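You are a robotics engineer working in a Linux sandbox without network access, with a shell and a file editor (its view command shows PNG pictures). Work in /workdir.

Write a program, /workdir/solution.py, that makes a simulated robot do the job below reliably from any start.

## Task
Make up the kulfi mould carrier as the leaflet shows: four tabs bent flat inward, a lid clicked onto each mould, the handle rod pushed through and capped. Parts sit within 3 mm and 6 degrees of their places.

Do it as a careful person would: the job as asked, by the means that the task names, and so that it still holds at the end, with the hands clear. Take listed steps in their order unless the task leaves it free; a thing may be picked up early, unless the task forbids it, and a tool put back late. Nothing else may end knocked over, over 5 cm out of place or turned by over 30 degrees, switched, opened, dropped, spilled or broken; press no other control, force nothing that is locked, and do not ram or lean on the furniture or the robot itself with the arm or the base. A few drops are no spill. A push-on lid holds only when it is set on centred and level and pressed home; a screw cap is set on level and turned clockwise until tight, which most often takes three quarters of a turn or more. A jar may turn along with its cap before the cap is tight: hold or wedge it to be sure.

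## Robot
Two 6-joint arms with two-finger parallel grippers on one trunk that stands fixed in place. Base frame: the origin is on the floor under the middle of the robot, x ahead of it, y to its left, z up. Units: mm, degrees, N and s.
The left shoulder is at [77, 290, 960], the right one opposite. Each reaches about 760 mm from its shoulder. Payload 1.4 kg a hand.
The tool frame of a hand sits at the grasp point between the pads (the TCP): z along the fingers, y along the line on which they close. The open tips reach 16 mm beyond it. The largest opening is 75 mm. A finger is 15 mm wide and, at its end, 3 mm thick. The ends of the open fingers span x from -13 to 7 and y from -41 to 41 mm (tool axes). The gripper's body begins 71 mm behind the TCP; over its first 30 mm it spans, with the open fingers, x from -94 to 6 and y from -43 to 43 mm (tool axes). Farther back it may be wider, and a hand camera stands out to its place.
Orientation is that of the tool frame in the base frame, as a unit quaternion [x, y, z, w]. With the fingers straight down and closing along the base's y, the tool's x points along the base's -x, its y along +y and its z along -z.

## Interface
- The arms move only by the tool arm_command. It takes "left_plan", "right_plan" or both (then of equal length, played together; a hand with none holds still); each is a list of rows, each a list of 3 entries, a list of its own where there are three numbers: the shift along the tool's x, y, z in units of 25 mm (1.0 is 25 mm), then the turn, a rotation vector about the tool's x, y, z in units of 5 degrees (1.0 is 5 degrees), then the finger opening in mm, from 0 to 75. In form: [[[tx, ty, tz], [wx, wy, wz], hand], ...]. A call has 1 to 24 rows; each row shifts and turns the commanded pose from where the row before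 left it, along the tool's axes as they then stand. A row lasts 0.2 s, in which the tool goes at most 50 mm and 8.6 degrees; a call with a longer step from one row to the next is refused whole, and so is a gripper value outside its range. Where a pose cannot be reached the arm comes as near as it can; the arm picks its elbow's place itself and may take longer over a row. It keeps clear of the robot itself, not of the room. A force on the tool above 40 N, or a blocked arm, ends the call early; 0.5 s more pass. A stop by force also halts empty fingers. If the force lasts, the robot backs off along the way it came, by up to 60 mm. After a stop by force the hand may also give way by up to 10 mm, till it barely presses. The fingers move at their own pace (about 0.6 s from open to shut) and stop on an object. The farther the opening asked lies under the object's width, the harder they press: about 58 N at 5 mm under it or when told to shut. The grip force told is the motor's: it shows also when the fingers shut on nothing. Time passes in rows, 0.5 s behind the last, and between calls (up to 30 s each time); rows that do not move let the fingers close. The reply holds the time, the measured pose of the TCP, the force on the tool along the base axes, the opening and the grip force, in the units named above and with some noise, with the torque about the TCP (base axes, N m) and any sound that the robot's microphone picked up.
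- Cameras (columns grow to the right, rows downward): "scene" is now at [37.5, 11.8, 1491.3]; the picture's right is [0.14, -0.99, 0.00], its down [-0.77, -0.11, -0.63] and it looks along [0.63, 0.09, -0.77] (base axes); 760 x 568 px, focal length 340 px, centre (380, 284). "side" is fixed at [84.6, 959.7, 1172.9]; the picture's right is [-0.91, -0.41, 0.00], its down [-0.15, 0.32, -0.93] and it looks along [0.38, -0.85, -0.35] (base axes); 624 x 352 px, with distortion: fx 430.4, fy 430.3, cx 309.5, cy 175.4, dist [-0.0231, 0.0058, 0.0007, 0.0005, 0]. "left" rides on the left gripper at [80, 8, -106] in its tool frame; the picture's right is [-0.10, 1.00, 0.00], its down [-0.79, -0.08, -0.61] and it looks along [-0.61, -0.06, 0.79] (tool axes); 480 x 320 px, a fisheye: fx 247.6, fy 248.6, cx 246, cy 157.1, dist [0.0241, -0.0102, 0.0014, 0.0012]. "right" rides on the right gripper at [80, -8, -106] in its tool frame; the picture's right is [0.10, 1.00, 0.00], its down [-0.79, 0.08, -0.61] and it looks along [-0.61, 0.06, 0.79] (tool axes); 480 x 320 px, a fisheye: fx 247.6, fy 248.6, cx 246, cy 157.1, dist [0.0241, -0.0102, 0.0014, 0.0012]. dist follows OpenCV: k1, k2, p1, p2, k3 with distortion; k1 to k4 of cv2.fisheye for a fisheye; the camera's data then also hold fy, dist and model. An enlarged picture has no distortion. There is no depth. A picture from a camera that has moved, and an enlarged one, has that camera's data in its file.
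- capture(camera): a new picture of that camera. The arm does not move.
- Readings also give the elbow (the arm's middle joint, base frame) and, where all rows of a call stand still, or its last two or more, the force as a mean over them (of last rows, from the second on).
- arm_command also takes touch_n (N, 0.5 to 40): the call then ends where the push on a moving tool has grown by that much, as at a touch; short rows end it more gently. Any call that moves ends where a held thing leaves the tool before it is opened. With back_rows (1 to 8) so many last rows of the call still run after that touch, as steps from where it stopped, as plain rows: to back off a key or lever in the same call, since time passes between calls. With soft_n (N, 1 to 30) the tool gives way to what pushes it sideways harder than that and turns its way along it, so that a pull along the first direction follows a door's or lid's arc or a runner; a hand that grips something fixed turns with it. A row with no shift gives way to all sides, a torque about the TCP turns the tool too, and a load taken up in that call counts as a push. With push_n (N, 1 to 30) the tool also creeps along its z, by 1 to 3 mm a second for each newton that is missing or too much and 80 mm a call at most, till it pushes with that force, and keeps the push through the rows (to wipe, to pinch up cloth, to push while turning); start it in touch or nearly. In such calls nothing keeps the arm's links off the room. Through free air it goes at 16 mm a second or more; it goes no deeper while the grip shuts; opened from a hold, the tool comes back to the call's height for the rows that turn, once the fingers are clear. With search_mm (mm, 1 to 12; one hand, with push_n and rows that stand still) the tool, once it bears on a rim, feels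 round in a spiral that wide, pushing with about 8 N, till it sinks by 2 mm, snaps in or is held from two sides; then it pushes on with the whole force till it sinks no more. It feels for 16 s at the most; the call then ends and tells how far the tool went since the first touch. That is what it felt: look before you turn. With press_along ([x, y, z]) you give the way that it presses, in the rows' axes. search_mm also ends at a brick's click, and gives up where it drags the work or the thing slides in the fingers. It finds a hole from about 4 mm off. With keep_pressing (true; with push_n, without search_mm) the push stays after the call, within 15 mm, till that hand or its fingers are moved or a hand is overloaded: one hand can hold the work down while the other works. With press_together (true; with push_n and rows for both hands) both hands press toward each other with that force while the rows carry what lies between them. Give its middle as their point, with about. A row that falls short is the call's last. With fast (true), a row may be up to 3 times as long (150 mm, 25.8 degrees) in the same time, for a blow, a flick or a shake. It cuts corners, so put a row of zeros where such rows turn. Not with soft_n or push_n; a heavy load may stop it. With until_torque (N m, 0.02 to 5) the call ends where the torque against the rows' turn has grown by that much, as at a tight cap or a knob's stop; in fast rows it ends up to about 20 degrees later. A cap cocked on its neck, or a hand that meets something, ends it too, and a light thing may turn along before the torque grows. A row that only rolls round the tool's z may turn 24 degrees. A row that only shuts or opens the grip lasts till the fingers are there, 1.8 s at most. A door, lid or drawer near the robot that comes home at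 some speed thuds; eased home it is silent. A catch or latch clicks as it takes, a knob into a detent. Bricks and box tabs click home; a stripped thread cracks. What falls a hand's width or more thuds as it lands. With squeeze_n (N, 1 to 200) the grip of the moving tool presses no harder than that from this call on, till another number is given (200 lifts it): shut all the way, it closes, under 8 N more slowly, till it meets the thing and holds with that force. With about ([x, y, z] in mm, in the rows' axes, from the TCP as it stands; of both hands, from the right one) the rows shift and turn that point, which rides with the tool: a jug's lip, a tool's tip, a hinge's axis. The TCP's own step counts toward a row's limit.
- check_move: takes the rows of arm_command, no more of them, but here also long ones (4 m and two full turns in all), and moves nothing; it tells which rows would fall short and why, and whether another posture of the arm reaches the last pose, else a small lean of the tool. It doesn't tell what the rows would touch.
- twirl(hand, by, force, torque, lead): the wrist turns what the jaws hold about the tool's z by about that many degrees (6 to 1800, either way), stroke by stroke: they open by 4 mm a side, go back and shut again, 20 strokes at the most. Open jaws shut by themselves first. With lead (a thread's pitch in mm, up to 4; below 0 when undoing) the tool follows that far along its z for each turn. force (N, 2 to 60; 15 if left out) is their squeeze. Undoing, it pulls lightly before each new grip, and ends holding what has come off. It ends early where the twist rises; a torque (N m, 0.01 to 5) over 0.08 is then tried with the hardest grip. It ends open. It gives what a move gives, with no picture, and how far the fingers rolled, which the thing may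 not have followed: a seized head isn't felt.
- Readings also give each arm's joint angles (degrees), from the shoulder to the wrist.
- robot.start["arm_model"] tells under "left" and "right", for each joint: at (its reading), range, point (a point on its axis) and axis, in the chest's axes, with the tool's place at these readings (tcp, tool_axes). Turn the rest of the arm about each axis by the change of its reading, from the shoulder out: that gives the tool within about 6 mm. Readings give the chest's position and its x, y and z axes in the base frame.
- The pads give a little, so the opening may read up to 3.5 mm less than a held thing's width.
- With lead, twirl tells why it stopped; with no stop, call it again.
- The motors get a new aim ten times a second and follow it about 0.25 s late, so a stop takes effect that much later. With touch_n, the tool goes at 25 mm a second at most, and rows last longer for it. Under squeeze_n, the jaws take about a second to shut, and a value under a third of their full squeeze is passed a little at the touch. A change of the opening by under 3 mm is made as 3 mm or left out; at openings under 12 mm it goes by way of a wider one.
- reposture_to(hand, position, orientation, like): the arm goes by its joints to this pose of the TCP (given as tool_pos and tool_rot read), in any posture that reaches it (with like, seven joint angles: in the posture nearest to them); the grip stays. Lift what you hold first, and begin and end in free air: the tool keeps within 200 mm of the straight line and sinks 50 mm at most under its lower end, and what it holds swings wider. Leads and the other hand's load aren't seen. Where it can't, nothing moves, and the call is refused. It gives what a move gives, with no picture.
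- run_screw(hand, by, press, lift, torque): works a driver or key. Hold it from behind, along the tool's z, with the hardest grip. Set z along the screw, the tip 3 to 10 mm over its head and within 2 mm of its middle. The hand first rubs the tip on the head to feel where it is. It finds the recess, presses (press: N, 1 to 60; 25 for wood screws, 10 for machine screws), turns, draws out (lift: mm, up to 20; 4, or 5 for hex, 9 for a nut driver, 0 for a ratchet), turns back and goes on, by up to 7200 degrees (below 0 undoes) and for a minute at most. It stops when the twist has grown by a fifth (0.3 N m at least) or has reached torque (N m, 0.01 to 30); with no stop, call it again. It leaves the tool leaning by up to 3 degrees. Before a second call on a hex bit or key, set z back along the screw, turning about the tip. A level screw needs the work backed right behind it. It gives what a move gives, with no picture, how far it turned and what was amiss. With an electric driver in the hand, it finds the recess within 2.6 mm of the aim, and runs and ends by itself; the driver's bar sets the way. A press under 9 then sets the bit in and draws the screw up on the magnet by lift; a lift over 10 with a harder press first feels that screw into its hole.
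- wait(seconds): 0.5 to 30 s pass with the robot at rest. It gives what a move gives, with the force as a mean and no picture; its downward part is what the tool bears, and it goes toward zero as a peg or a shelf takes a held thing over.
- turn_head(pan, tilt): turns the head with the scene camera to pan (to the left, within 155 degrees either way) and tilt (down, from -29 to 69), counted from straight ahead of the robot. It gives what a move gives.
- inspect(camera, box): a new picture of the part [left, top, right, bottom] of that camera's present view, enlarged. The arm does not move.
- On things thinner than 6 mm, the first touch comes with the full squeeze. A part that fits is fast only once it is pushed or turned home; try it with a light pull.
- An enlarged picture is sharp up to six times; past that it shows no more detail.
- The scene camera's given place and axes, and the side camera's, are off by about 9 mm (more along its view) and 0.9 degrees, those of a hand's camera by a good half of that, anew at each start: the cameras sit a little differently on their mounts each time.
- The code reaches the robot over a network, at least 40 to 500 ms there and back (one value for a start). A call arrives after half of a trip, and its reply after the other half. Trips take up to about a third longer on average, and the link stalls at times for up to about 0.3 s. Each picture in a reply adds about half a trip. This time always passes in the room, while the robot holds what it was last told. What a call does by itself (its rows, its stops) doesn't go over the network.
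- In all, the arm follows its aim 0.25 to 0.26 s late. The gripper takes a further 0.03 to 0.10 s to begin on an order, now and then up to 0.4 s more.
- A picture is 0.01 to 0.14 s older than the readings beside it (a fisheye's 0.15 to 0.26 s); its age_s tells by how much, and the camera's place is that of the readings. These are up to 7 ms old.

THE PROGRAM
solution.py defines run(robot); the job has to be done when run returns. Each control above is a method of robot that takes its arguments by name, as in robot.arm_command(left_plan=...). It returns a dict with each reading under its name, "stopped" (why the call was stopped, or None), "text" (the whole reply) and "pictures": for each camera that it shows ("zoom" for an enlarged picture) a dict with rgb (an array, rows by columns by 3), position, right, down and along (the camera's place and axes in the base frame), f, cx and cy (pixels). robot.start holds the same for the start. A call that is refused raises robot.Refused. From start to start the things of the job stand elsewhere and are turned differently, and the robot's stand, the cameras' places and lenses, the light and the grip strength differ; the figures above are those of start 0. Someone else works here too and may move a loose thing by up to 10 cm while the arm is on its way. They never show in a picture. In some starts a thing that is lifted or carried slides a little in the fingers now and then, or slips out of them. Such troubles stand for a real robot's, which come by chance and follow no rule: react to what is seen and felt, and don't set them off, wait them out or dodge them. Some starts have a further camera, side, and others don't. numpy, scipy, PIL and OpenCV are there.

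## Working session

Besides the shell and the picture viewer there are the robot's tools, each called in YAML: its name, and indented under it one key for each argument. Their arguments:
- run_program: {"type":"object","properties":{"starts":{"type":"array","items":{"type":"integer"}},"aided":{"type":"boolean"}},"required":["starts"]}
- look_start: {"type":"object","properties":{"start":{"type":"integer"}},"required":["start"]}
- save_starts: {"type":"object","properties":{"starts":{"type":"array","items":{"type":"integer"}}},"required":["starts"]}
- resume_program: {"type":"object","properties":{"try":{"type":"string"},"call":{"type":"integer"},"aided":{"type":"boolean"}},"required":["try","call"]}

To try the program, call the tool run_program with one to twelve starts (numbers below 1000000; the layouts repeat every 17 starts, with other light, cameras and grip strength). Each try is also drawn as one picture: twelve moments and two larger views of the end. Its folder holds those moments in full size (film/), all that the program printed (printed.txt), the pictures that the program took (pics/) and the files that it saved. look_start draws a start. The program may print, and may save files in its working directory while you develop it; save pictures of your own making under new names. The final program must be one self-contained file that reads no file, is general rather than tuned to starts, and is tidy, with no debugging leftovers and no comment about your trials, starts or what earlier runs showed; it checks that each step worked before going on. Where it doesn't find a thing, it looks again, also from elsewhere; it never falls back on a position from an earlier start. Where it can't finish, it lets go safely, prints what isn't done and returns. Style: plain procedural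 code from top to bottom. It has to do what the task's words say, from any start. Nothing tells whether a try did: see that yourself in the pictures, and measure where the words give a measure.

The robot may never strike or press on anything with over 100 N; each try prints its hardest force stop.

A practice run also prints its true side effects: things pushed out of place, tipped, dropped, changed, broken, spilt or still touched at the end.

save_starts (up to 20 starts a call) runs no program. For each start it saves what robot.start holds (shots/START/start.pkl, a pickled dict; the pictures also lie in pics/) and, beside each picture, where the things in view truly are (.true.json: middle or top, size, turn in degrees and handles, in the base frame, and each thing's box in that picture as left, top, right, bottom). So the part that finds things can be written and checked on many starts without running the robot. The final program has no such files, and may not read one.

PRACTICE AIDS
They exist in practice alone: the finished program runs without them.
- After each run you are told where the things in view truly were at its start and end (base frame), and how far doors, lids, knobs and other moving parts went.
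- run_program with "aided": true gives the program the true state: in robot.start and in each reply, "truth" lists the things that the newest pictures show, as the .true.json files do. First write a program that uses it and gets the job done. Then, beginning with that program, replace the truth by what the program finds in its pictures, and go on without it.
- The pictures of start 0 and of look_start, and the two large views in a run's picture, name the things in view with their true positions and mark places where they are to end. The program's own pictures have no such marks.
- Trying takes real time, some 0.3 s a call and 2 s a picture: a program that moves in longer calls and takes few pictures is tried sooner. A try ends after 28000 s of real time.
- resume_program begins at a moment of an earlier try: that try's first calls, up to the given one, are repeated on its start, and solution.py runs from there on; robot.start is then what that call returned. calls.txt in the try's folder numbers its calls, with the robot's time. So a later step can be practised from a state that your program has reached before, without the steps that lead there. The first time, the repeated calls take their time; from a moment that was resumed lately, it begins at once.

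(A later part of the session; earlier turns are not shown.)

```bash
cd /workdir/dev; cat survey.py arm.py
```

```text
# ---------------------------------------------------------------- finding the parts from the head

WORK_AREA = ((290, 790), (-520, 760))
STILL = np.eye(6) * 1e-8
STANDING = [10, 10, 0.05, 0.01, 0.01, 4]
SPREADS = {"plate": [10, 10, 3, 0.5, 3, 4], "rod": [0.1, 10, 10, 4, 0.2, 1]}
FILL = {"lid": (GOLD, 9, 20, 70, 0.3), "cap": (RED, 12, 7, 40, 0.3), "mould": (DARK, MOULD_HEIGHT, 13, 25, 0.45)}


def upright(x, y, z=TABLE, yaw=0.0):
    return frame(turn([0, 0, yaw]), (x, y, z))


def fallen(x, y, yaw):
    """The pose of a mould that lies on its side."""
    return frame(turn([0, 0, yaw]) @ turn([0, 84.1, 0]), (x, y, TABLE + 12))


def spread_of(thing):
    """How far a thing may be from where it was last seen, along and about its own axes."""
    return SPREADS["rod"] if lying(thing) else SPREADS.get(thing["kind"], STANDING)


def has_its_colour(views, camera, thing, blockers):
    """Whether the inside of a lid, cap or mould's mouth is gold, red or dark, where it shows."""
    tone, z, radius, share, least = FILL[thing["kind"]]
    P = apply(thing["pose"], np.vstack([ring((0, 0, z), radius * k, 12)[:, :3] for k in (0.5, 1)]))
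    for b in blockers:
        if b is not thing:
            P = P[~hidden(P, camera[:3, 3], b, 1.0)]
    values = []
    for view in views:
        uv = to_pixels(view, apply(inv(camera), P))
        uv = uv[in_picture(view, uv)]
        if len(uv):
            usual = np.percentile(view["soft"][::8, ::8].reshape(-1, 3), 60, axis=0)
            values += list(np.log(sample(view["soft"], uv[None])[0] / usual) @ tone)
    return len(values) > 3 and np.percentile(values, share) > least


def best_fit(views, camera, guesses, spread, blockers):
    for thing in guesses:
        adjust(views, camera, STILL, [(thing, spread)], blockers + [thing], [8, 6, 4, 3, 2, 1.5])
    return max(guesses, key=lambda t: t["match"] * min(t["seen"], 60), default={"match": 0})


def find_large(views, camera, kind, area, blockers, loose_height=False):
    yaws = range(-20, 21, 4) if kind in ("leaflet", "beam") else range(0, 180, 5)
    lies = ((0, 17), (6, 13), (-6, 13)) if kind == "plate" else ((0, 0),)
    poses = [frame(turn([0, 0, yaw]) @ turn([0, tilt, 0]), (0, 0, TABLE + z)) for yaw in yaws for tilt, z in lies]
    guesses = candidates(views, camera, kind, poses, area, 8 if kind in ("leaflet", "beam") else 5, 4, 15)
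    spread = np.maximum(SPREADS.get(kind, STANDING), [0, 0, 12, 1, 1, 0] if loose_height else 0)
    thing = best_fit(views, camera, guesses, spread, blockers)
    return thing if thing["match"] > 0.5 else None


def find_round(views, camera, kind, area, blockers):
    found, (count, match, seen) = [], (30, 0.8, 19) if kind == "mould" else (14, 0.4, 9)
    for thing in candidates(views, camera, kind, [upright(0, 0)], area, 2.5, count, 16):
        if has_its_colour(views, camera, thing, blockers):
            adjust(views, camera, STILL, [(thing, STANDING)], blockers, [4, 3, 2, 1.5, 1.5])
            if thing["match"] > match and thing["seen"] > seen and has_its_colour(views, camera, thing, blockers):
                found.append(thing)
    kept = []
    for thing in sorted(found, key=lambda t: -t["match"]):
        if all(np.linalg.norm((thing["pose"] - k["pose"])[:2, 3]) > 20 for k in kept):
            kept.append(thing)
    return kept


def find_rod(views, camera, area, blockers):
    guesses = []
    for spot in candidates(views, camera, "cap", [upright(0, 0, TABLE + 12)], area, 2.5, 5, 20):
        x, y = spot["pose"][:2, 3]
        lying = [frame(turn([0, 0, yaw]) @ turn([0, 90, 0]), (0, 0, TABLE + 20)) for yaw in np.arange(0, 360, 2.0)]
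        guesses += candidates(views, camera, "rod", lying, ((x - 16, x + 17), (y - 16, y + 17)), 3, 1, 10)
    rod = best_fit(views, camera, sorted(guesses, key=lambda t: -t["support"])[:3], SPREADS["rod"], blockers)
    return rod if rod["match"] > 0.45 else None


def find_fallen_mould(views, camera, things, blockers):
    poses, field = [fallen(0, 0, yaw) for yaw in range(0, 360, 8)], solids_of(things)
    patches = [((x, x + 100), (y, y + 100)) for x in range(290, 690, 100) for y in range(*WORK_AREA[1], 100)]
    guesses = [t for patch in patches for t in candidates(views, camera, "mould", poses, patch, 3, 5, 15)]
    guesses = [t for t in guesses if room_for(field, placed(t["pose"], SKINS["mould"][::3])) > -5]
    mould = best_fit(views, camera, guesses, SPREADS["rod"], things + blockers)
    return mould if mould["match"] > 0.66 and mould["seen"] > 45 else None


def seen_at_height(camera, point, z):
    """The point at a height that a camera sees in the same direction as the given one."""
    return point + (camera[:3, 3] - point) * (z - point[2]) / (camera[2, 3] - point[2])


def heading(pose, axis=0):
    return np.degrees(np.arctan2(pose[1, axis], pose[0, axis]))


def level_camera(views, camera, things):
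    """The head camera's true height and lean, from the sizes of parts that stand level on the table."""
    lower = np.mean([TABLE - t["pose"][2, 3] for t in things if t["kind"] != "plate"] or [0]) * UP
    camera = shifted(camera, lower)
    for thing in things:
        thing["pose"] = shifted(thing["pose"], lower)
        if thing["kind"] != "plate":
            thing["pose"] = upright(*seen_at_height(camera, thing["pose"][:3, 3], TABLE), heading(thing["pose"]))
    loose = [(t, np.array(spread_of(t)) * [4, 4, 2, 1, 1, 1]) for t in things]
    return adjust(views, camera, np.diag([0.01, 0.01, 15, 1, 1, 0.001]) ** 2, loose, things, [6, 5, 4, 3, 2, 2, 1.5, 1.5])[0]


# ---------------------------------------------------------------- where a hand truly is

# An arm's errors: base (6), joint zeros (6), camera mount (6), play of the joints (6).
ERROR_SPREAD = np.r_[12, 12, 2, 0.12, 0.12, 1, 0.6, 0.8, 1.5, 2, 1, 3, 3, 3, 5, 0.3, 0.3, 0.3, 0.04, 0.03, 0.03, 0.05, 0.15, 0.15]
PLAY = 0.13
UNMODELLED = np.diag([0.6, 0.6, 0.6, 0.12, 0.12, 0.12]) ** 2


def new_arm(side, start):
    pose = read_pose(start, side)
    errors = np.zeros(24)
    errors[18] = PLAY
    return {"side": side, "aim": pose, "read": pose, "grip": 75.0, "width": start[side + "_width"], "load": None,
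            "mount": inv(pose) @ camera_pose(start["pictures"][side]), "errors": errors, "spread": np.diag(ERROR_SPREAD ** 2),
            "fix": np.eye(4), "q": joints_for(side, pose), "lag": np.zeros(6), "hang": np.zeros(6),
            "force": np.zeros(3), "hover": None, "calibrated": False, "lens": start["pictures"][side]}


def base_of(arm, errors):
    pivot = frame(None, (400, 0, 850))
    return moved(pivot, errors[:6]) @ inv(pivot)


def modelled_hand(arm, errors):
    return base_of(arm, errors) @ link_frames(arm["side"], arm["q"] + errors[6:12] - errors[18:] * arm["lag"])[-1]


def modelled_camera(arm, errors):
    return modelled_hand(arm, errors) @ moved(arm["mount"], errors[12:18])


def hand_pose(arm):
    return arm["fix"] @ modelled_hand(arm, arm["errors"])


def hand_camera(arm):
    return arm["fix"] @ modelled_camera(arm, arm["errors"])


def hand_body(arm, pose=None):
    return {"kind": "hand", "pose": hand_pose(arm) if pose is None else pose, "blur": 2.5,
            "solids": finger_solids(arm["width"]) + HAND_BODY[:2]}


def carried_thing(arm):
    arm["load"]["pose"] = hand_pose(arm) @ arm["hold"]
    return arm["load"]


def note_joints(arm, q):
    if q is not None:
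        arm["lag"], arm["q"] = np.clip(arm["lag"] + (q - arm["q"]) / PLAY, -1, 1), q


def camera_slopes(arm, errors):
    camera = modelled_camera(arm, errors)
    return camera, np.array([difference(modelled_camera(arm, errors + 0.05 * e), camera) / 0.05 for e in np.eye(24)]).T


def learn(arm, camera, information):
    """Updates the arm's errors with a camera pose that was measured against the parts."""
    noise = np.linalg.inv(information + 1e-4 * np.eye(6)) + UNMODELLED
    errors, P = arm["errors"], arm["spread"]
    for _ in range(2):
        expected, H = camera_slopes(arm, errors)
        gain = P @ H.T @ np.linalg.inv(H @ P @ H.T + noise)
        errors = arm["errors"] + gain @ (difference(camera, expected) + H @ (errors - arm["errors"]))
    arm["errors"], arm["spread"] = errors, P - gain @ H @ P


def fit_mount(arm, views):
    """Finds how the camera sits on the hand from the outline of the open fingers."""
    fingers = [{"kind": "finger", "pose": np.eye(4), "outline": finger_outline(s, arm["width"]),
                "middle": (-8, s * (arm["width"] / 2 + 6), -20)} for s in (-1, 1)]
    shifts = np.array([(x, y, 0.0) for x in range(-14, 15) for y in range(-10, 11)])
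    support = sum(scan(v, arm["mount"], f, shifts, 1.5) for f in fingers for v in views)
    spread = np.diag(ERROR_SPREAD[12:18] ** 2)
    mount, information = adjust(views, shifted(arm["mount"], -shifts[support.argmax()]), 2 * spread,
                                [(f, [1e-3] * 6) for f in fingers], [], [3, 3, 2, 2, 1.5, 1, 1])
    if min(f["match"] for f in fingers) < 0.35:
        return False
    noise = np.linalg.inv(information + 1e-4 * np.eye(6)) + np.diag([0.4, 0.3, 0.6, 0.3, 0.3, 0.3]) ** 2
    gain = spread @ np.linalg.inv(spread + noise)
    arm["errors"][12:18], arm["spread"][12:18, 12:18] = gain @ difference(mount, arm["mount"]), spread - gain @ spread
    return True


def in_sight(view, camera, things):
    out = []
    for t in things:
        C = apply(inv(camera) @ t["pose"], outline(t, camera[:3, 3])[:, :3])
        if (in_picture(view, to_pixels(view, C)) & (C[:, 2] > 15) & (np.linalg.norm(C, axis=1) < 520)).sum() > 8:
            out.append(t)
    return out


def rough_camera(view, camera, marks, blockers, far):
    """The turn and shift of a hand camera, within far, that lay the known parts best over its picture."""
    steps = np.linspace(-far, far, 33)
    shifts = np.array([(x, y, 0.0) for x in steps for y in steps])
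    best = (-np.inf, camera)
    for roll in np.linspace(-far / 6, far / 6, 9 if far > 20 else 3):
        tried = moved(camera, np.r_[0, 0, 0, 0, 0, roll])
        support = sum(scan(view, tried, t, shifts, far / 8, blockers) * min(len(visible_outline(t, tried[:3, 3], blockers)), 120) for t in marks)
        if support.max() > best[0]:
            best = (support.max(), shifted(tried, -shifts[support.argmax()]))
    return best[1]


def match_of(things):
    return sum(t["match"] * t["seen"] for t in things) / max(sum(t["seen"] for t in things), 1)


def fit_camera(arm, views, things, focus, far, reaches):
    """One try to fit a hand's camera, on copies of the things. Returns the camera, its information, the marks and the focus."""
    expected, H = camera_slopes(arm, arm["errors"])
    spread = H @ arm["spread"] @ H.T + UNMODELLED * (3 if far else 1)
    others = [dict(t) for t in in_sight(views[0], expected, things) if all(t is not f for f, _ in focus)]
    marks = [t for t in others if t["kind"] not in ("leaflet", "beam", "bottle") and "seat" not in t]
    focus = [(dict(t), s) for t, s in focus]
    blockers = others + [t for t, _ in focus] + ([carried_thing(arm)] if arm["load"] else []) + [hand_body(arm)]
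    start = rough_camera(views[0], expected, marks + [t for t, _ in focus], blockers[-1:], far) if far and (marks or focus) else expected
    blockers[-1]["pose"] = start @ inv(expected) @ blockers[-1]["pose"]
    loose = [(t, np.array([0.5, 0.5, 0.4, 0.15, 0.15, 0.15]) * (3 if lying(t) else t.get("doubt", 1))) for t in marks]
    return (*adjust(views, start, spread, loose + focus, blockers, reaches), marks, [t for t, _ in focus])


def place_hand(arm, views, things, focus=()):
    """Fits the hand's camera to the known parts, and the things of focus, (thing, spreads), to the pictures."""
    arm["read"], arm["fix"] = camera_pose(views[0]) @ inv(arm["mount"]), np.eye(4)
    note_joints(arm, joints_for(arm["side"], arm["read"]))
    H = camera_slopes(arm, arm["errors"])[1]
    spread = H @ arm["spread"] @ H.T
    fine = [4, 3, 2, 1.5, 1]
    tries = [(0, fine), (0, [8, 6, 5] + fine), (12, [5] + fine)]
    if np.sqrt(np.trace(spread[:3, :3])) + 4 * np.sqrt(np.trace(spread[3:, 3:])) > 5:
        tries = [(48, [10, 10, 7, 5] + fine)] + tries
    best = (-1, None)
    for far, reaches in tries:
        fit = fit_camera(arm, views, things, focus, far, reaches)
        score = (match_of(fit[2] + fit[3]) + match_of(fit[3] or fit[2])) / 2
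        if score > best[0] + 0.04:
            best = (score, fit)
        if best[0] > 0.8:
            break
    camera, information, marks, found = best[1]
    for (thing, _), copy in zip(focus, found):
        thing.update(copy)
    seen = sum(t["seen"] for t in marks)
    if match_of(marks) > 0.55 and seen > 60:
        learn(arm, camera, information)
    arm["fix"] = camera @ inv(modelled_camera(arm, arm["errors"]))
    return match_of(marks), seen


HOLD_SPREADS = {"lid": [2, 0.3, 1.5, 0.6, 2.5, 1], "mould": [2, 0.3, 2, 0.4, 3, 1], "cap": [2, 0.3, 1.5, 0.6, 4, 1],
                "plate": [1, 2, 3, 2, 2, 1], "pan": [1, 2, 3, 2, 2, 1], "rod": [2, 0.3, 3, 0.4, 3, 1]}


def fit_hold(arm, views, hold, reaches):
    kind, mount = arm["load"]["kind"], moved(arm["mount"], arm["errors"][12:18])
    thing = {"kind": kind, "pose": hold}
    if kind == "mould":
        eye = apply(inv(hold), mount[:3, 3])
        body = silhouette(PROFILES[kind], eye, 32, PLAIN)
        thing["outline"] = np.vstack([MOUTH, body[body[:, 2] < 74]]) if eye[2] > MOULD_HEIGHT + 8 else body
    adjust(views, mount, STILL, [(thing, HOLD_SPREADS[kind])], [thing, dict(hand_body(arm, np.eye(4)), blur=1.2)], reaches)
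    return thing


def fit_load(arm, views):
    """Measures how the carried thing sits in the fingers, where it may have slid or turned. Returns how well it matches."""
    best = fit_hold(arm, views, arm["hold"], [5, 4, 3, 2, 1.5, 1, 1])
    if best["match"] < 0.8:
        down = unit(-hand_pose(arm)[2, :3] * [1, 0, 1])
        angles = (0,) if arm["load"]["kind"] in ("rod", "mould") else (0, -9, 9)
        holds = [swung(shifted(arm["hold"], slide * down), (0, 0, 6), (0, angle, 0)) for slide in (0, 4, 8, 12, 16) for angle in angles]
        other = max((fit_hold(arm, views, hold, [3, 3, 2, 1.5, 1]) for hold in holds), key=lambda t: t["match"])
        best = fit_hold(arm, views, other["pose"], [2, 1.5, 1, 1]) if other["match"] > best["match"] + 0.08 else best
    if best["match"] > 0.45:
        arm["hold"] = best["pose"]
    return best["match"]
```

```bash
cd /workdir/dev; cat plan.py
```

```text
# ---------------------------------------------------------------- keeping clear of things

def skin(pieces, spacing):
    """Points over the faces of convex pieces, each with the room it stands for."""
    points = []
    for piece in pieces:
        hull = ConvexHull(piece["corners"])
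        dense = [hull.points[hull.vertices]]
        for a, b, c in hull.points[hull.simplices]:
            n = int(2 * max(np.linalg.norm(b - a), np.linalg.norm(c - a), np.linalg.norm(c - b)) / spacing) + 1
            dense.append([a + (b - a) * i / n + (c - a) * j / n for i in range(n + 1) for j in range(n + 1 - i)])
        dense = np.vstack(dense)
        points.append(dense[np.unique(np.round(dense / spacing), axis=0, return_index=True)[1]])
    points = np.vstack(points)
    return np.c_[points, np.full(len(points), max(0.0, 0.4 * spacing - 1.6))]


FINGER_SKIN = np.vstack([skin(finger_solids(0)[2:3], 4), skin(finger_solids(0)[3:], 10)])
BODY_SKIN = skin(HAND_BODY, 16)
SKINS = {kind: skin(SOLIDS[kind], 14 if kind in ("plate", "pan") else 7) for kind in ("lid", "cap", "mould", "rod", "plate", "pan")}


def hand_skin(width):
    finger = FINGER_SKIN + [0, width / 2, 0, 0]
    return np.vstack([finger, finger * [1, -1, 1, 1], BODY_SKIN])


def placed(T, points):
    return np.c_[apply(T, points[:, :3]), points[:, 3]]


def link_balls(side, q):
    F = link_frames(side, q)
    joints = np.array([F[2][:3, 3], apply(F[2], (-60, 0, 60)), F[3][:3, 3], F[4][:3, 3]])
    links = [[*(a + t * (b - a)), r] for a, b, r in zip(joints, joints[1:], (45, 45, 39)) for t in (0.25, 0.5, 0.75, 1)]
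    return np.array(links + [[*apply(F[3], p), 35] for p in ((-35, 0, 74), (-62, 0, 74), (-55, 0, 35))])


def solids_of(things, without=()):
    """The convex pieces of things, as (faces, centre, radius)."""
    return [(p["faces"] @ inv(t["pose"]), apply(t["pose"], p["centre"]), p["radius"])
            for t in things if all(t is not x for x in without) for p in t.get("solids") or SOLIDS[t["kind"]]]


def other_arm(w, arm):
    return w["arms"]["left" if arm["side"] == "right" else "right"]


def obstacles(w, arm, without=()):
    """All that an arm has to keep clear of, the other arm as it now stands included."""
    other = other_arm(w, arm)
    links = [box(*np.add.outer(b[:3], (-b[3], b[3]))) for b in link_balls(other["side"], other["q"])[1::2]]
    parts = [{"pose": hand_pose(other), "solids": finger_solids(other["width"]) + HAND_BODY}, {"pose": np.eye(4), "solids": links}]
    return solids_of(w["things"] + parts + ([carried_thing(other)] if other["load"] else []), without)


def room_for(field, points, most=30.0):
    """The least distance from points (x, y, z, radius) to the solids, up to most."""
    low, high = (points[:, :3] - points[:, 3:]).min(0), (points[:, :3] + points[:, 3:]).max(0)
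    for faces, centre, radius in field:
        if np.linalg.norm(centre - np.clip(centre, low, high)) - radius < most:
            near = points[np.linalg.norm(points[:, :3] - centre, axis=1) - points[:, 3] - radius < most]
            if len(near):
                most = min(most, ((near[:, :3] @ faces[:, :3].T + faces[:, 3]).max(1) - near[:, 3]).min())
    return most


def reach_of(arm, pose):
    return np.linalg.norm(pose[:2, 3] - [60, 300 * SIDES[arm["side"]]])


def joints_to(arm, T, margin=1.0):
    """The motors' angles that put the hand at T, or None where it is out of reach."""
    q = joints_for(arm["side"], inv(arm["fix"] @ base_of(arm, arm["errors"])) @ T)
    if q is None:
        return None
    q = q - arm["errors"][6:12]
    return q if (q > LOW + margin).all() and (q < HIGH - margin).all() and q[2] > 23 + margin else None


def hand_room(arm, field, T, points, most=30.0):
    q = joints_to(arm, T)
    if q is None:
        return -99.0
    P = np.vstack([placed(T, points), link_balls(arm["side"], q)])
    over_table = P[:, 2] - P[:, 3] - TABLE + np.r_[np.where(points[:, 2] < -25, 0, 8), np.zeros(15)]
    return min(room_for(field, P, most), over_table.min())


def moving_skin(arm):
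    points = hand_skin(arm["width"])
    return np.vstack([points, placed(arm["hold"], SKINS[arm["load"]["kind"]])]) if arm["load"] else points


# ---------------------------------------------------------------- moving

STIFFNESS = np.array([80.0, 80, 80, 10, 10, 10])


class Trouble(Exception):
    pass


def note_reading(w, reply):
    for side, arm in w["arms"].items():
        arm["read"], arm["width"] = read_pose(reply, side), reply[side + "_width"]
        arm["force"] = np.array(reply[side + "_force"], float)
        note_joints(arm, joints_for(side, arm["read"]))
    w["heard"] += str(reply.get("heard", ""))


def cut_to_rows(moves):
    """The same moves, pairs of an arm and its poses, with more poses wherever a step is too long for a row."""
    steps = [list(zip([arm["aim"]] + poses, poses)) for arm, poses in moves]
    counts = np.max([[int(max(np.array(gap(a, b)) / (46, 8))) + 1 for a, b in some] for some in steps], axis=0)
    return [(arm, [blend(a, b, (k + 1) / n) for (a, b), n in zip(some, counts) for k in range(n)]) for (arm, _), some in zip(moves, steps)]


def plans_for(moves):
    plans = {}
    for arm, poses in moves:
        steps = [inv(a) @ b for a, b in zip([arm["aim"]] + poses, poses)]
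        plans[arm["side"] + "_plan"] = [[list(D[:3, 3] / 25), list(turn_vector(D[:3, :3]) / 5), float(arm["grip"])] for D in steps]
    return plans


def in_reach(w, moves):
    return "short" not in w["robot"].check_move(**plans_for([(arm, poses[:24]) for arm, poses in cut_to_rows(moves)]))["text"]


def regain_aim(w, arm):
    """Sets the command to where the hand is, after rows that fell short have left it unknown."""
    arm["aim"] = arm["read"]
    note_reading(w, w["robot"].reposture_to(hand=arm["side"], position=list(arm["read"][:3, 3]), like=list(np.insert(arm["q"], 2, 0)),
                                            orientation=list(Rotation.from_matrix(arm["read"][:3, :3]).as_quat())))


def send(w, moves):
    """Takes the commands through moves, a row for each pose. Returns why they stopped, if they did."""
    moves = cut_to_rows(moves)
    for k in range(0, len(moves[0][1]), 24):
        part = [(arm, poses[k:k + 24]) for arm, poses in moves]
        reply = w["robot"].arm_command(**plans_for(part))
        for arm, poses in part:
            if len(poses) > 2 and not reply["stopped"]:
                note_joints(arm, joints_for(arm["side"], moved(poses[-3], difference(arm["read"], arm["aim"]))))
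            arm["aim"] = poses[-1]
        note_reading(w, reply)
        for arm, _ in moves:
            if reply["stopped"]:
                arm["aim"] = arm["read"]
            elif arm["side"] + " hand out of reach" in reply["text"]:
                regain_aim(w, arm)
        if reply["stopped"] or "out of reach" in reply["text"]:
            return reply["stopped"] or "out of reach"
    return None


def still_held(arm):
    load = arm["load"]
    return load is not None and abs(arm["width"] - HANDLING[load["kind"]][0] + 1) < 4.5 and load.get("in sight", True)


def play(w, arm, poses):
    stopped = send(w, [(arm, poses)])
    if arm["load"] and not still_held(arm):
        raise Trouble("the %s has slipped out of the fingers" % arm["load"]["kind"])
    if stopped:
        raise Trouble("the %s arm was stopped: %s" % (arm["side"], stopped))


def motors_for(arm, T):
    q = joints_to(arm, T, -1.5)
    if q is None:
        raise Trouble("a pose is out of the %s arm's reach" % arm["side"])
    return q + arm["errors"][18:] * np.clip(arm["lag"] + (q - arm["q"] + arm["errors"][18:] * arm["lag"]) / 0.1, -1, 1)


def eased(count):
    t = np.arange(1, count + 1) / count
    return 0.4 * t + 0.6 * t * t * (3 - 2 * t)


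def glide(w, arm, T, step=10.0):
    """Moves the hand through free air in a straight line to T."""
    end = moved(arm["aim"], difference(link_frames(arm["side"], motors_for(arm, T))[-1], arm["read"]))
    far, wide = gap(arm["aim"], end)
    count = int(max(far / step, wide / (0.25 * step))) + 1
    play(w, arm, [blend(arm["aim"], end, t) for t in eased(count)] + [end])


def draw_back(w, arm, way):
    """Moves the hand off by way, or by as much of it as the arm can reach."""
    poses = [shifted(hand_pose(arm), part * way) for part in (1, 0.8, 0.6, 0.4)]
    glide(w, arm, next((T for T in poses if joints_to(arm, T, -1.0) is not None), poses[-1]))


def note_hang(arm):
    q = joints_for(arm["side"], arm["aim"])
    arm["hang"] = np.zeros(6) if q is None else q - arm["q"]


def working_point(arm):
    """The point in the hand's frame that has to be in the right place: the fingertips, or the front end of the load."""
    return apply(arm["hold"], (0, 0, SHAFT if arm["load"]["kind"] == "rod" else 0)) if arm["load"] else np.array([0, 0, 10.0])


def way_to(arm, T):
    return apply(T, working_point(arm)) - apply(hand_pose(arm), working_point(arm))


def arrive(w, arm, T, across=0.7, along=1.5, step=10.0, back=UP):
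    """Glides to T and takes up what the soft joints leave. Backs off if something is in the way."""
    before, sag, leeway = arm["aim"], difference(arm["aim"], arm["read"])[:3], 8.0
    for attempt in range(9):
        way, ease = way_to(arm, T), 1 + max(0, attempt - 2) / 5
        askew = gap(T, hand_pose(arm))[1] > ease * max(0.6, across / 2)
        if np.linalg.norm(np.cross(way, back)) < ease * across and abs(way @ back) < ease * along and not askew:
            break
        glide(w, arm, T if not attempt else blend(hand_pose(arm), T, 0.8) if askew else shifted(hand_pose(arm), 0.75 * way), step)
        push = difference(arm["aim"], arm["read"])[:3] - sag
        if np.linalg.norm(push) > 15 and push @ (arm["aim"] - before)[:3, 3] > 0:
            leeway = 3.0
            break
    if np.linalg.norm(way_to(arm, T)) > leeway + along:
        bear(w, arm, [before], 10.0)
        raise Trouble("something is in the way of the %s hand" % arm["side"])
    note_hang(arm)


def short_of(arm, T, back=UP):
    return -way_to(arm, T) @ back


def enter(w, arm, T, stops, back=UP):
    """Takes the hand toward T in short steps, to each of stops mm short of it. Returns whether it got through."""
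    arrive(w, arm, shifted(T, stops[0] * back), 0.7, 2.5, 6.0, back)
    slack = (arm["aim"] - arm["read"])[:3, 3] @ back
    for stop in stops[1:]:
        glide(w, arm, shifted(T, stop * back), 3.0)
        if short_of(arm, T, back) > stop + 4 and slack - (arm["aim"] - arm["read"])[:3, 3] @ back > 9:
            return False
    return short_of(arm, T, back) < stops[-2]


def wound_up(arm, T, force=(0, 0, 0), point=None):
    """The command that holds the hand at T while it pushes with force at point."""
    q = joints_to(arm, T, -1.5)
    if q is None:
        raise Trouble("a pose is out of the %s arm's reach" % arm["side"])
    here = link_frames(arm["side"], q)[-1]
    spot = apply(inv(T), T[:3, 3] if point is None else point)
    slopes = np.array([apply(link_frames(arm["side"], q + 0.01 * e)[-1], spot) - apply(here, spot) for e in np.eye(6)]) / np.radians(0.01)
    return link_frames(arm["side"], q + arm["hang"] + np.degrees(slopes @ np.asarray(force, float) / 1000 / STIFFNESS))[-1]


def bear(w, arm, aims, step=5.0):
    """Takes the command through aims, wherever the hand itself is held up."""
    poses = [arm["aim"]]
    for end in aims:
        far, wide = gap(poses[-1], end)
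        count = int(max(far / step, wide / (0.4 * step))) + 1
        poses += [blend(poses[-1], end, (k + 1) / count) for k in range(count)]
    play(w, arm, poses[1:] + poses[-1:])


def feel_round(w, arm, T, point, back):
    """Bears lightly on the rim that holds the hand up short of T, and feels round in a spiral for the way in."""
    rest, u = shifted(T, (short_of(arm, T, back) - 2) * back), unit(np.cross(back, T[:3, 1]))
    turns = [(1.5 + k / 5, 0.75 * k) for k in range(19)] + [(0, 0)]
    play(w, arm, [wound_up(arm, shifted(rest, r * (np.cos(a) * u + np.sin(a) * np.cross(back, u))), -1.5 * back, point) for r, a in turns])


def bear_in(w, arm, T, point, back, within):
    """Bears the load lightly toward T, feeling for the way if it is held up. Returns whether it came within so many mm."""
    bear(w, arm, [wound_up(arm, T, -2.5 * back, point)])
    log("bear in", way_to(arm, T))
    if short_of(arm, T, back) > within:
        feel_round(w, arm, T, point, back)
        bear(w, arm, [wound_up(arm, T, -2.5 * back, point)])
        log("felt round", way_to(arm, T))
    return short_of(arm, T, back) <= within


def pulse(w, pushes):
    """Presses and eases off again, for each of pushes: (arm, T, force, point). Returns whether something snapped in."""
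    shares = [0.15, 0.28, 0.41, 0.54, 0.66, 0.77, 0.86, 0.94, 1, 1, 1, 1, 1, 0.87, 0.74, 0.61, 0.48, 0.35, 0.22, 0.12, 0.08, 0.08]
    for part in (1, 0.88, 0.76, 0.64, 0.52):
        moves = [(arm, [wound_up(arm, T, part * share * force, point) for share in shares]) for arm, T, force, point in pushes]
        if in_reach(w, moves):
            log("pulse", part)
            send(w, moves)
            break
    return "snap" in w["heard"] or "click" in w["heard"]


def relax(w, arm):
    """Takes the push off, and leaves the hand where it is."""
    bear(w, arm, [wound_up(arm, hand_pose(arm))], 12.0)


def grip(w, arm, width):
    arm["grip"] = width
    send(w, [(arm, [arm["aim"]] * 2)])


def raised(arm, T, top, radius):
    """Joint angles for T lifted to top, and drawn in to within radius of the shoulder or as far as its reach asks."""
    inward = np.r_[np.array([60, 300 * SIDES[arm["side"]]]) - T[:2, 3], 0]
    for pull in np.arange(0, 200, 15) + max(0, np.linalg.norm(inward) - radius):
        q = joints_to(arm, shifted(T, max(0, top - T[2, 3]) * UP + pull * unit(inward)), 3.0)
        if q is not None:
            return q
    return None


def joint_path(arm, corners):
    path = []
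    for a, b in zip(corners, corners[1:]):
        poses = [link_frames(arm["side"], a + t * (b - a))[-1] for t in np.linspace(0, 1, 9)]
        far, wide = np.max([gap(p, q) for p, q in zip(poses, poses[1:])], axis=0) * 8
        path += [a + t * (b - a) for t in eased(int(max(far / 31, wide / 6.2, 1.0)) + 1)]
    return path


def shortest_way(arm, corners, spare):
    """The quickest chain of corners from the first to the second along which spare, of joint angles, stays high enough."""
    poses = [link_frames(arm["side"], q)[-1] for q in corners]
    costs, known = np.array([[3 + max(np.array(gap(a, b)) / (31, 6.2)) for a in poses] for b in poses]), {}

    def leg(a, b):
        if (a, b) not in known:
            known[a, b] = np.inf
            for q in joint_path(arm, [corners[a], (corners[a] + corners[b]) / 2, corners[b]]):
                known[a, b] = min(known[a, b], spare(q)) if known[a, b] > -10 else known[a, b]
        return known[a, b]

    for least in (0, -5, -10):
        cost = costs * [k < 2 or spare(q) > least for k, q in enumerate(corners)]
        while True:
            before, chain = dijkstra(cost, indices=0, return_predecessors=True)[1], [1]
            while chain[0] > 0:
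                chain.insert(0, before[chain[0]])
            if chain[0] < 0:
                break
            blocked = next(((a, b) for a, b in zip(chain, chain[1:]) if leg(a, b) < least), None)
            if blocked is None:
                return [corners[k] for k in chain]
            cost[blocked] = 0
    raise Trouble("there is no free way for the %s arm" % arm["side"])


def travel(w, arm, T, width=None):
    """Takes the hand through free air to T, over or round whatever stands in the way."""
    start = hand_pose(arm)
    arm["fix"], arm["hover"] = np.eye(4), None
    goal, field = joints_to(arm, T, -1.0), obstacles(w, arm)
    if goal is None:
        raise Trouble("a pose is out of the %s arm's reach" % arm["side"])
    if width is not None and width != arm["grip"]:
        grip(w, arm, width)
    points, base = moving_skin(arm), base_of(arm, arm["errors"])

    def room(q):
        P = np.vstack([placed(base @ link_frames(arm["side"], q + arm["errors"][6:12])[-1], points), link_balls(arm["side"], q)])
        return min(room_for(field, P, 20.0), P[:, 2].min() - TABLE)

    first = joints_for(arm["side"], arm["aim"])
    first = arm["q"] if first is None else first
    ends = [(link_frames(arm["side"], q)[-1], room(q)) for q in (first, goal)]

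    def spare(q):
        P = link_frames(arm["side"], q)[-1]
        return room(q) - min([18.0] + [r - 2 + 0.2 * gap(P, E)[0] for E, r in ends])

    lifts = [(900, 800), (935, 800), (970, 800)] + [(z, r) for z in (1010, 1060) for r in (800, 520, 400)]
    corners = [raised(arm, P, top, radius) for P in (start, T) for top, radius in lifts if top > P[2, 3] + 10 or reach_of(arm, P) > radius]
    corners += [np.r_[a[0], *fold, b[4:]] for a in (first, goal) for b in (first, goal) for fold in ((0, 92, 72), (15, 70, 70))]
    path = joint_path(arm, shortest_way(arm, [first, goal] + [q for q in corners if q is not None], spare))
    play(w, arm, [link_frames(arm["side"], q)[-1] for q in path])
    note_hang(arm)
    arm["hover"] = T


def park(w, arm):
    s = SIDES[arm["side"]]
    T = frame(hand_axes(60 * s, 12), (200, 540 * s, 1010))
    if gap(T, hand_pose(arm))[0] > 40:
        travel(w, arm, T)
```

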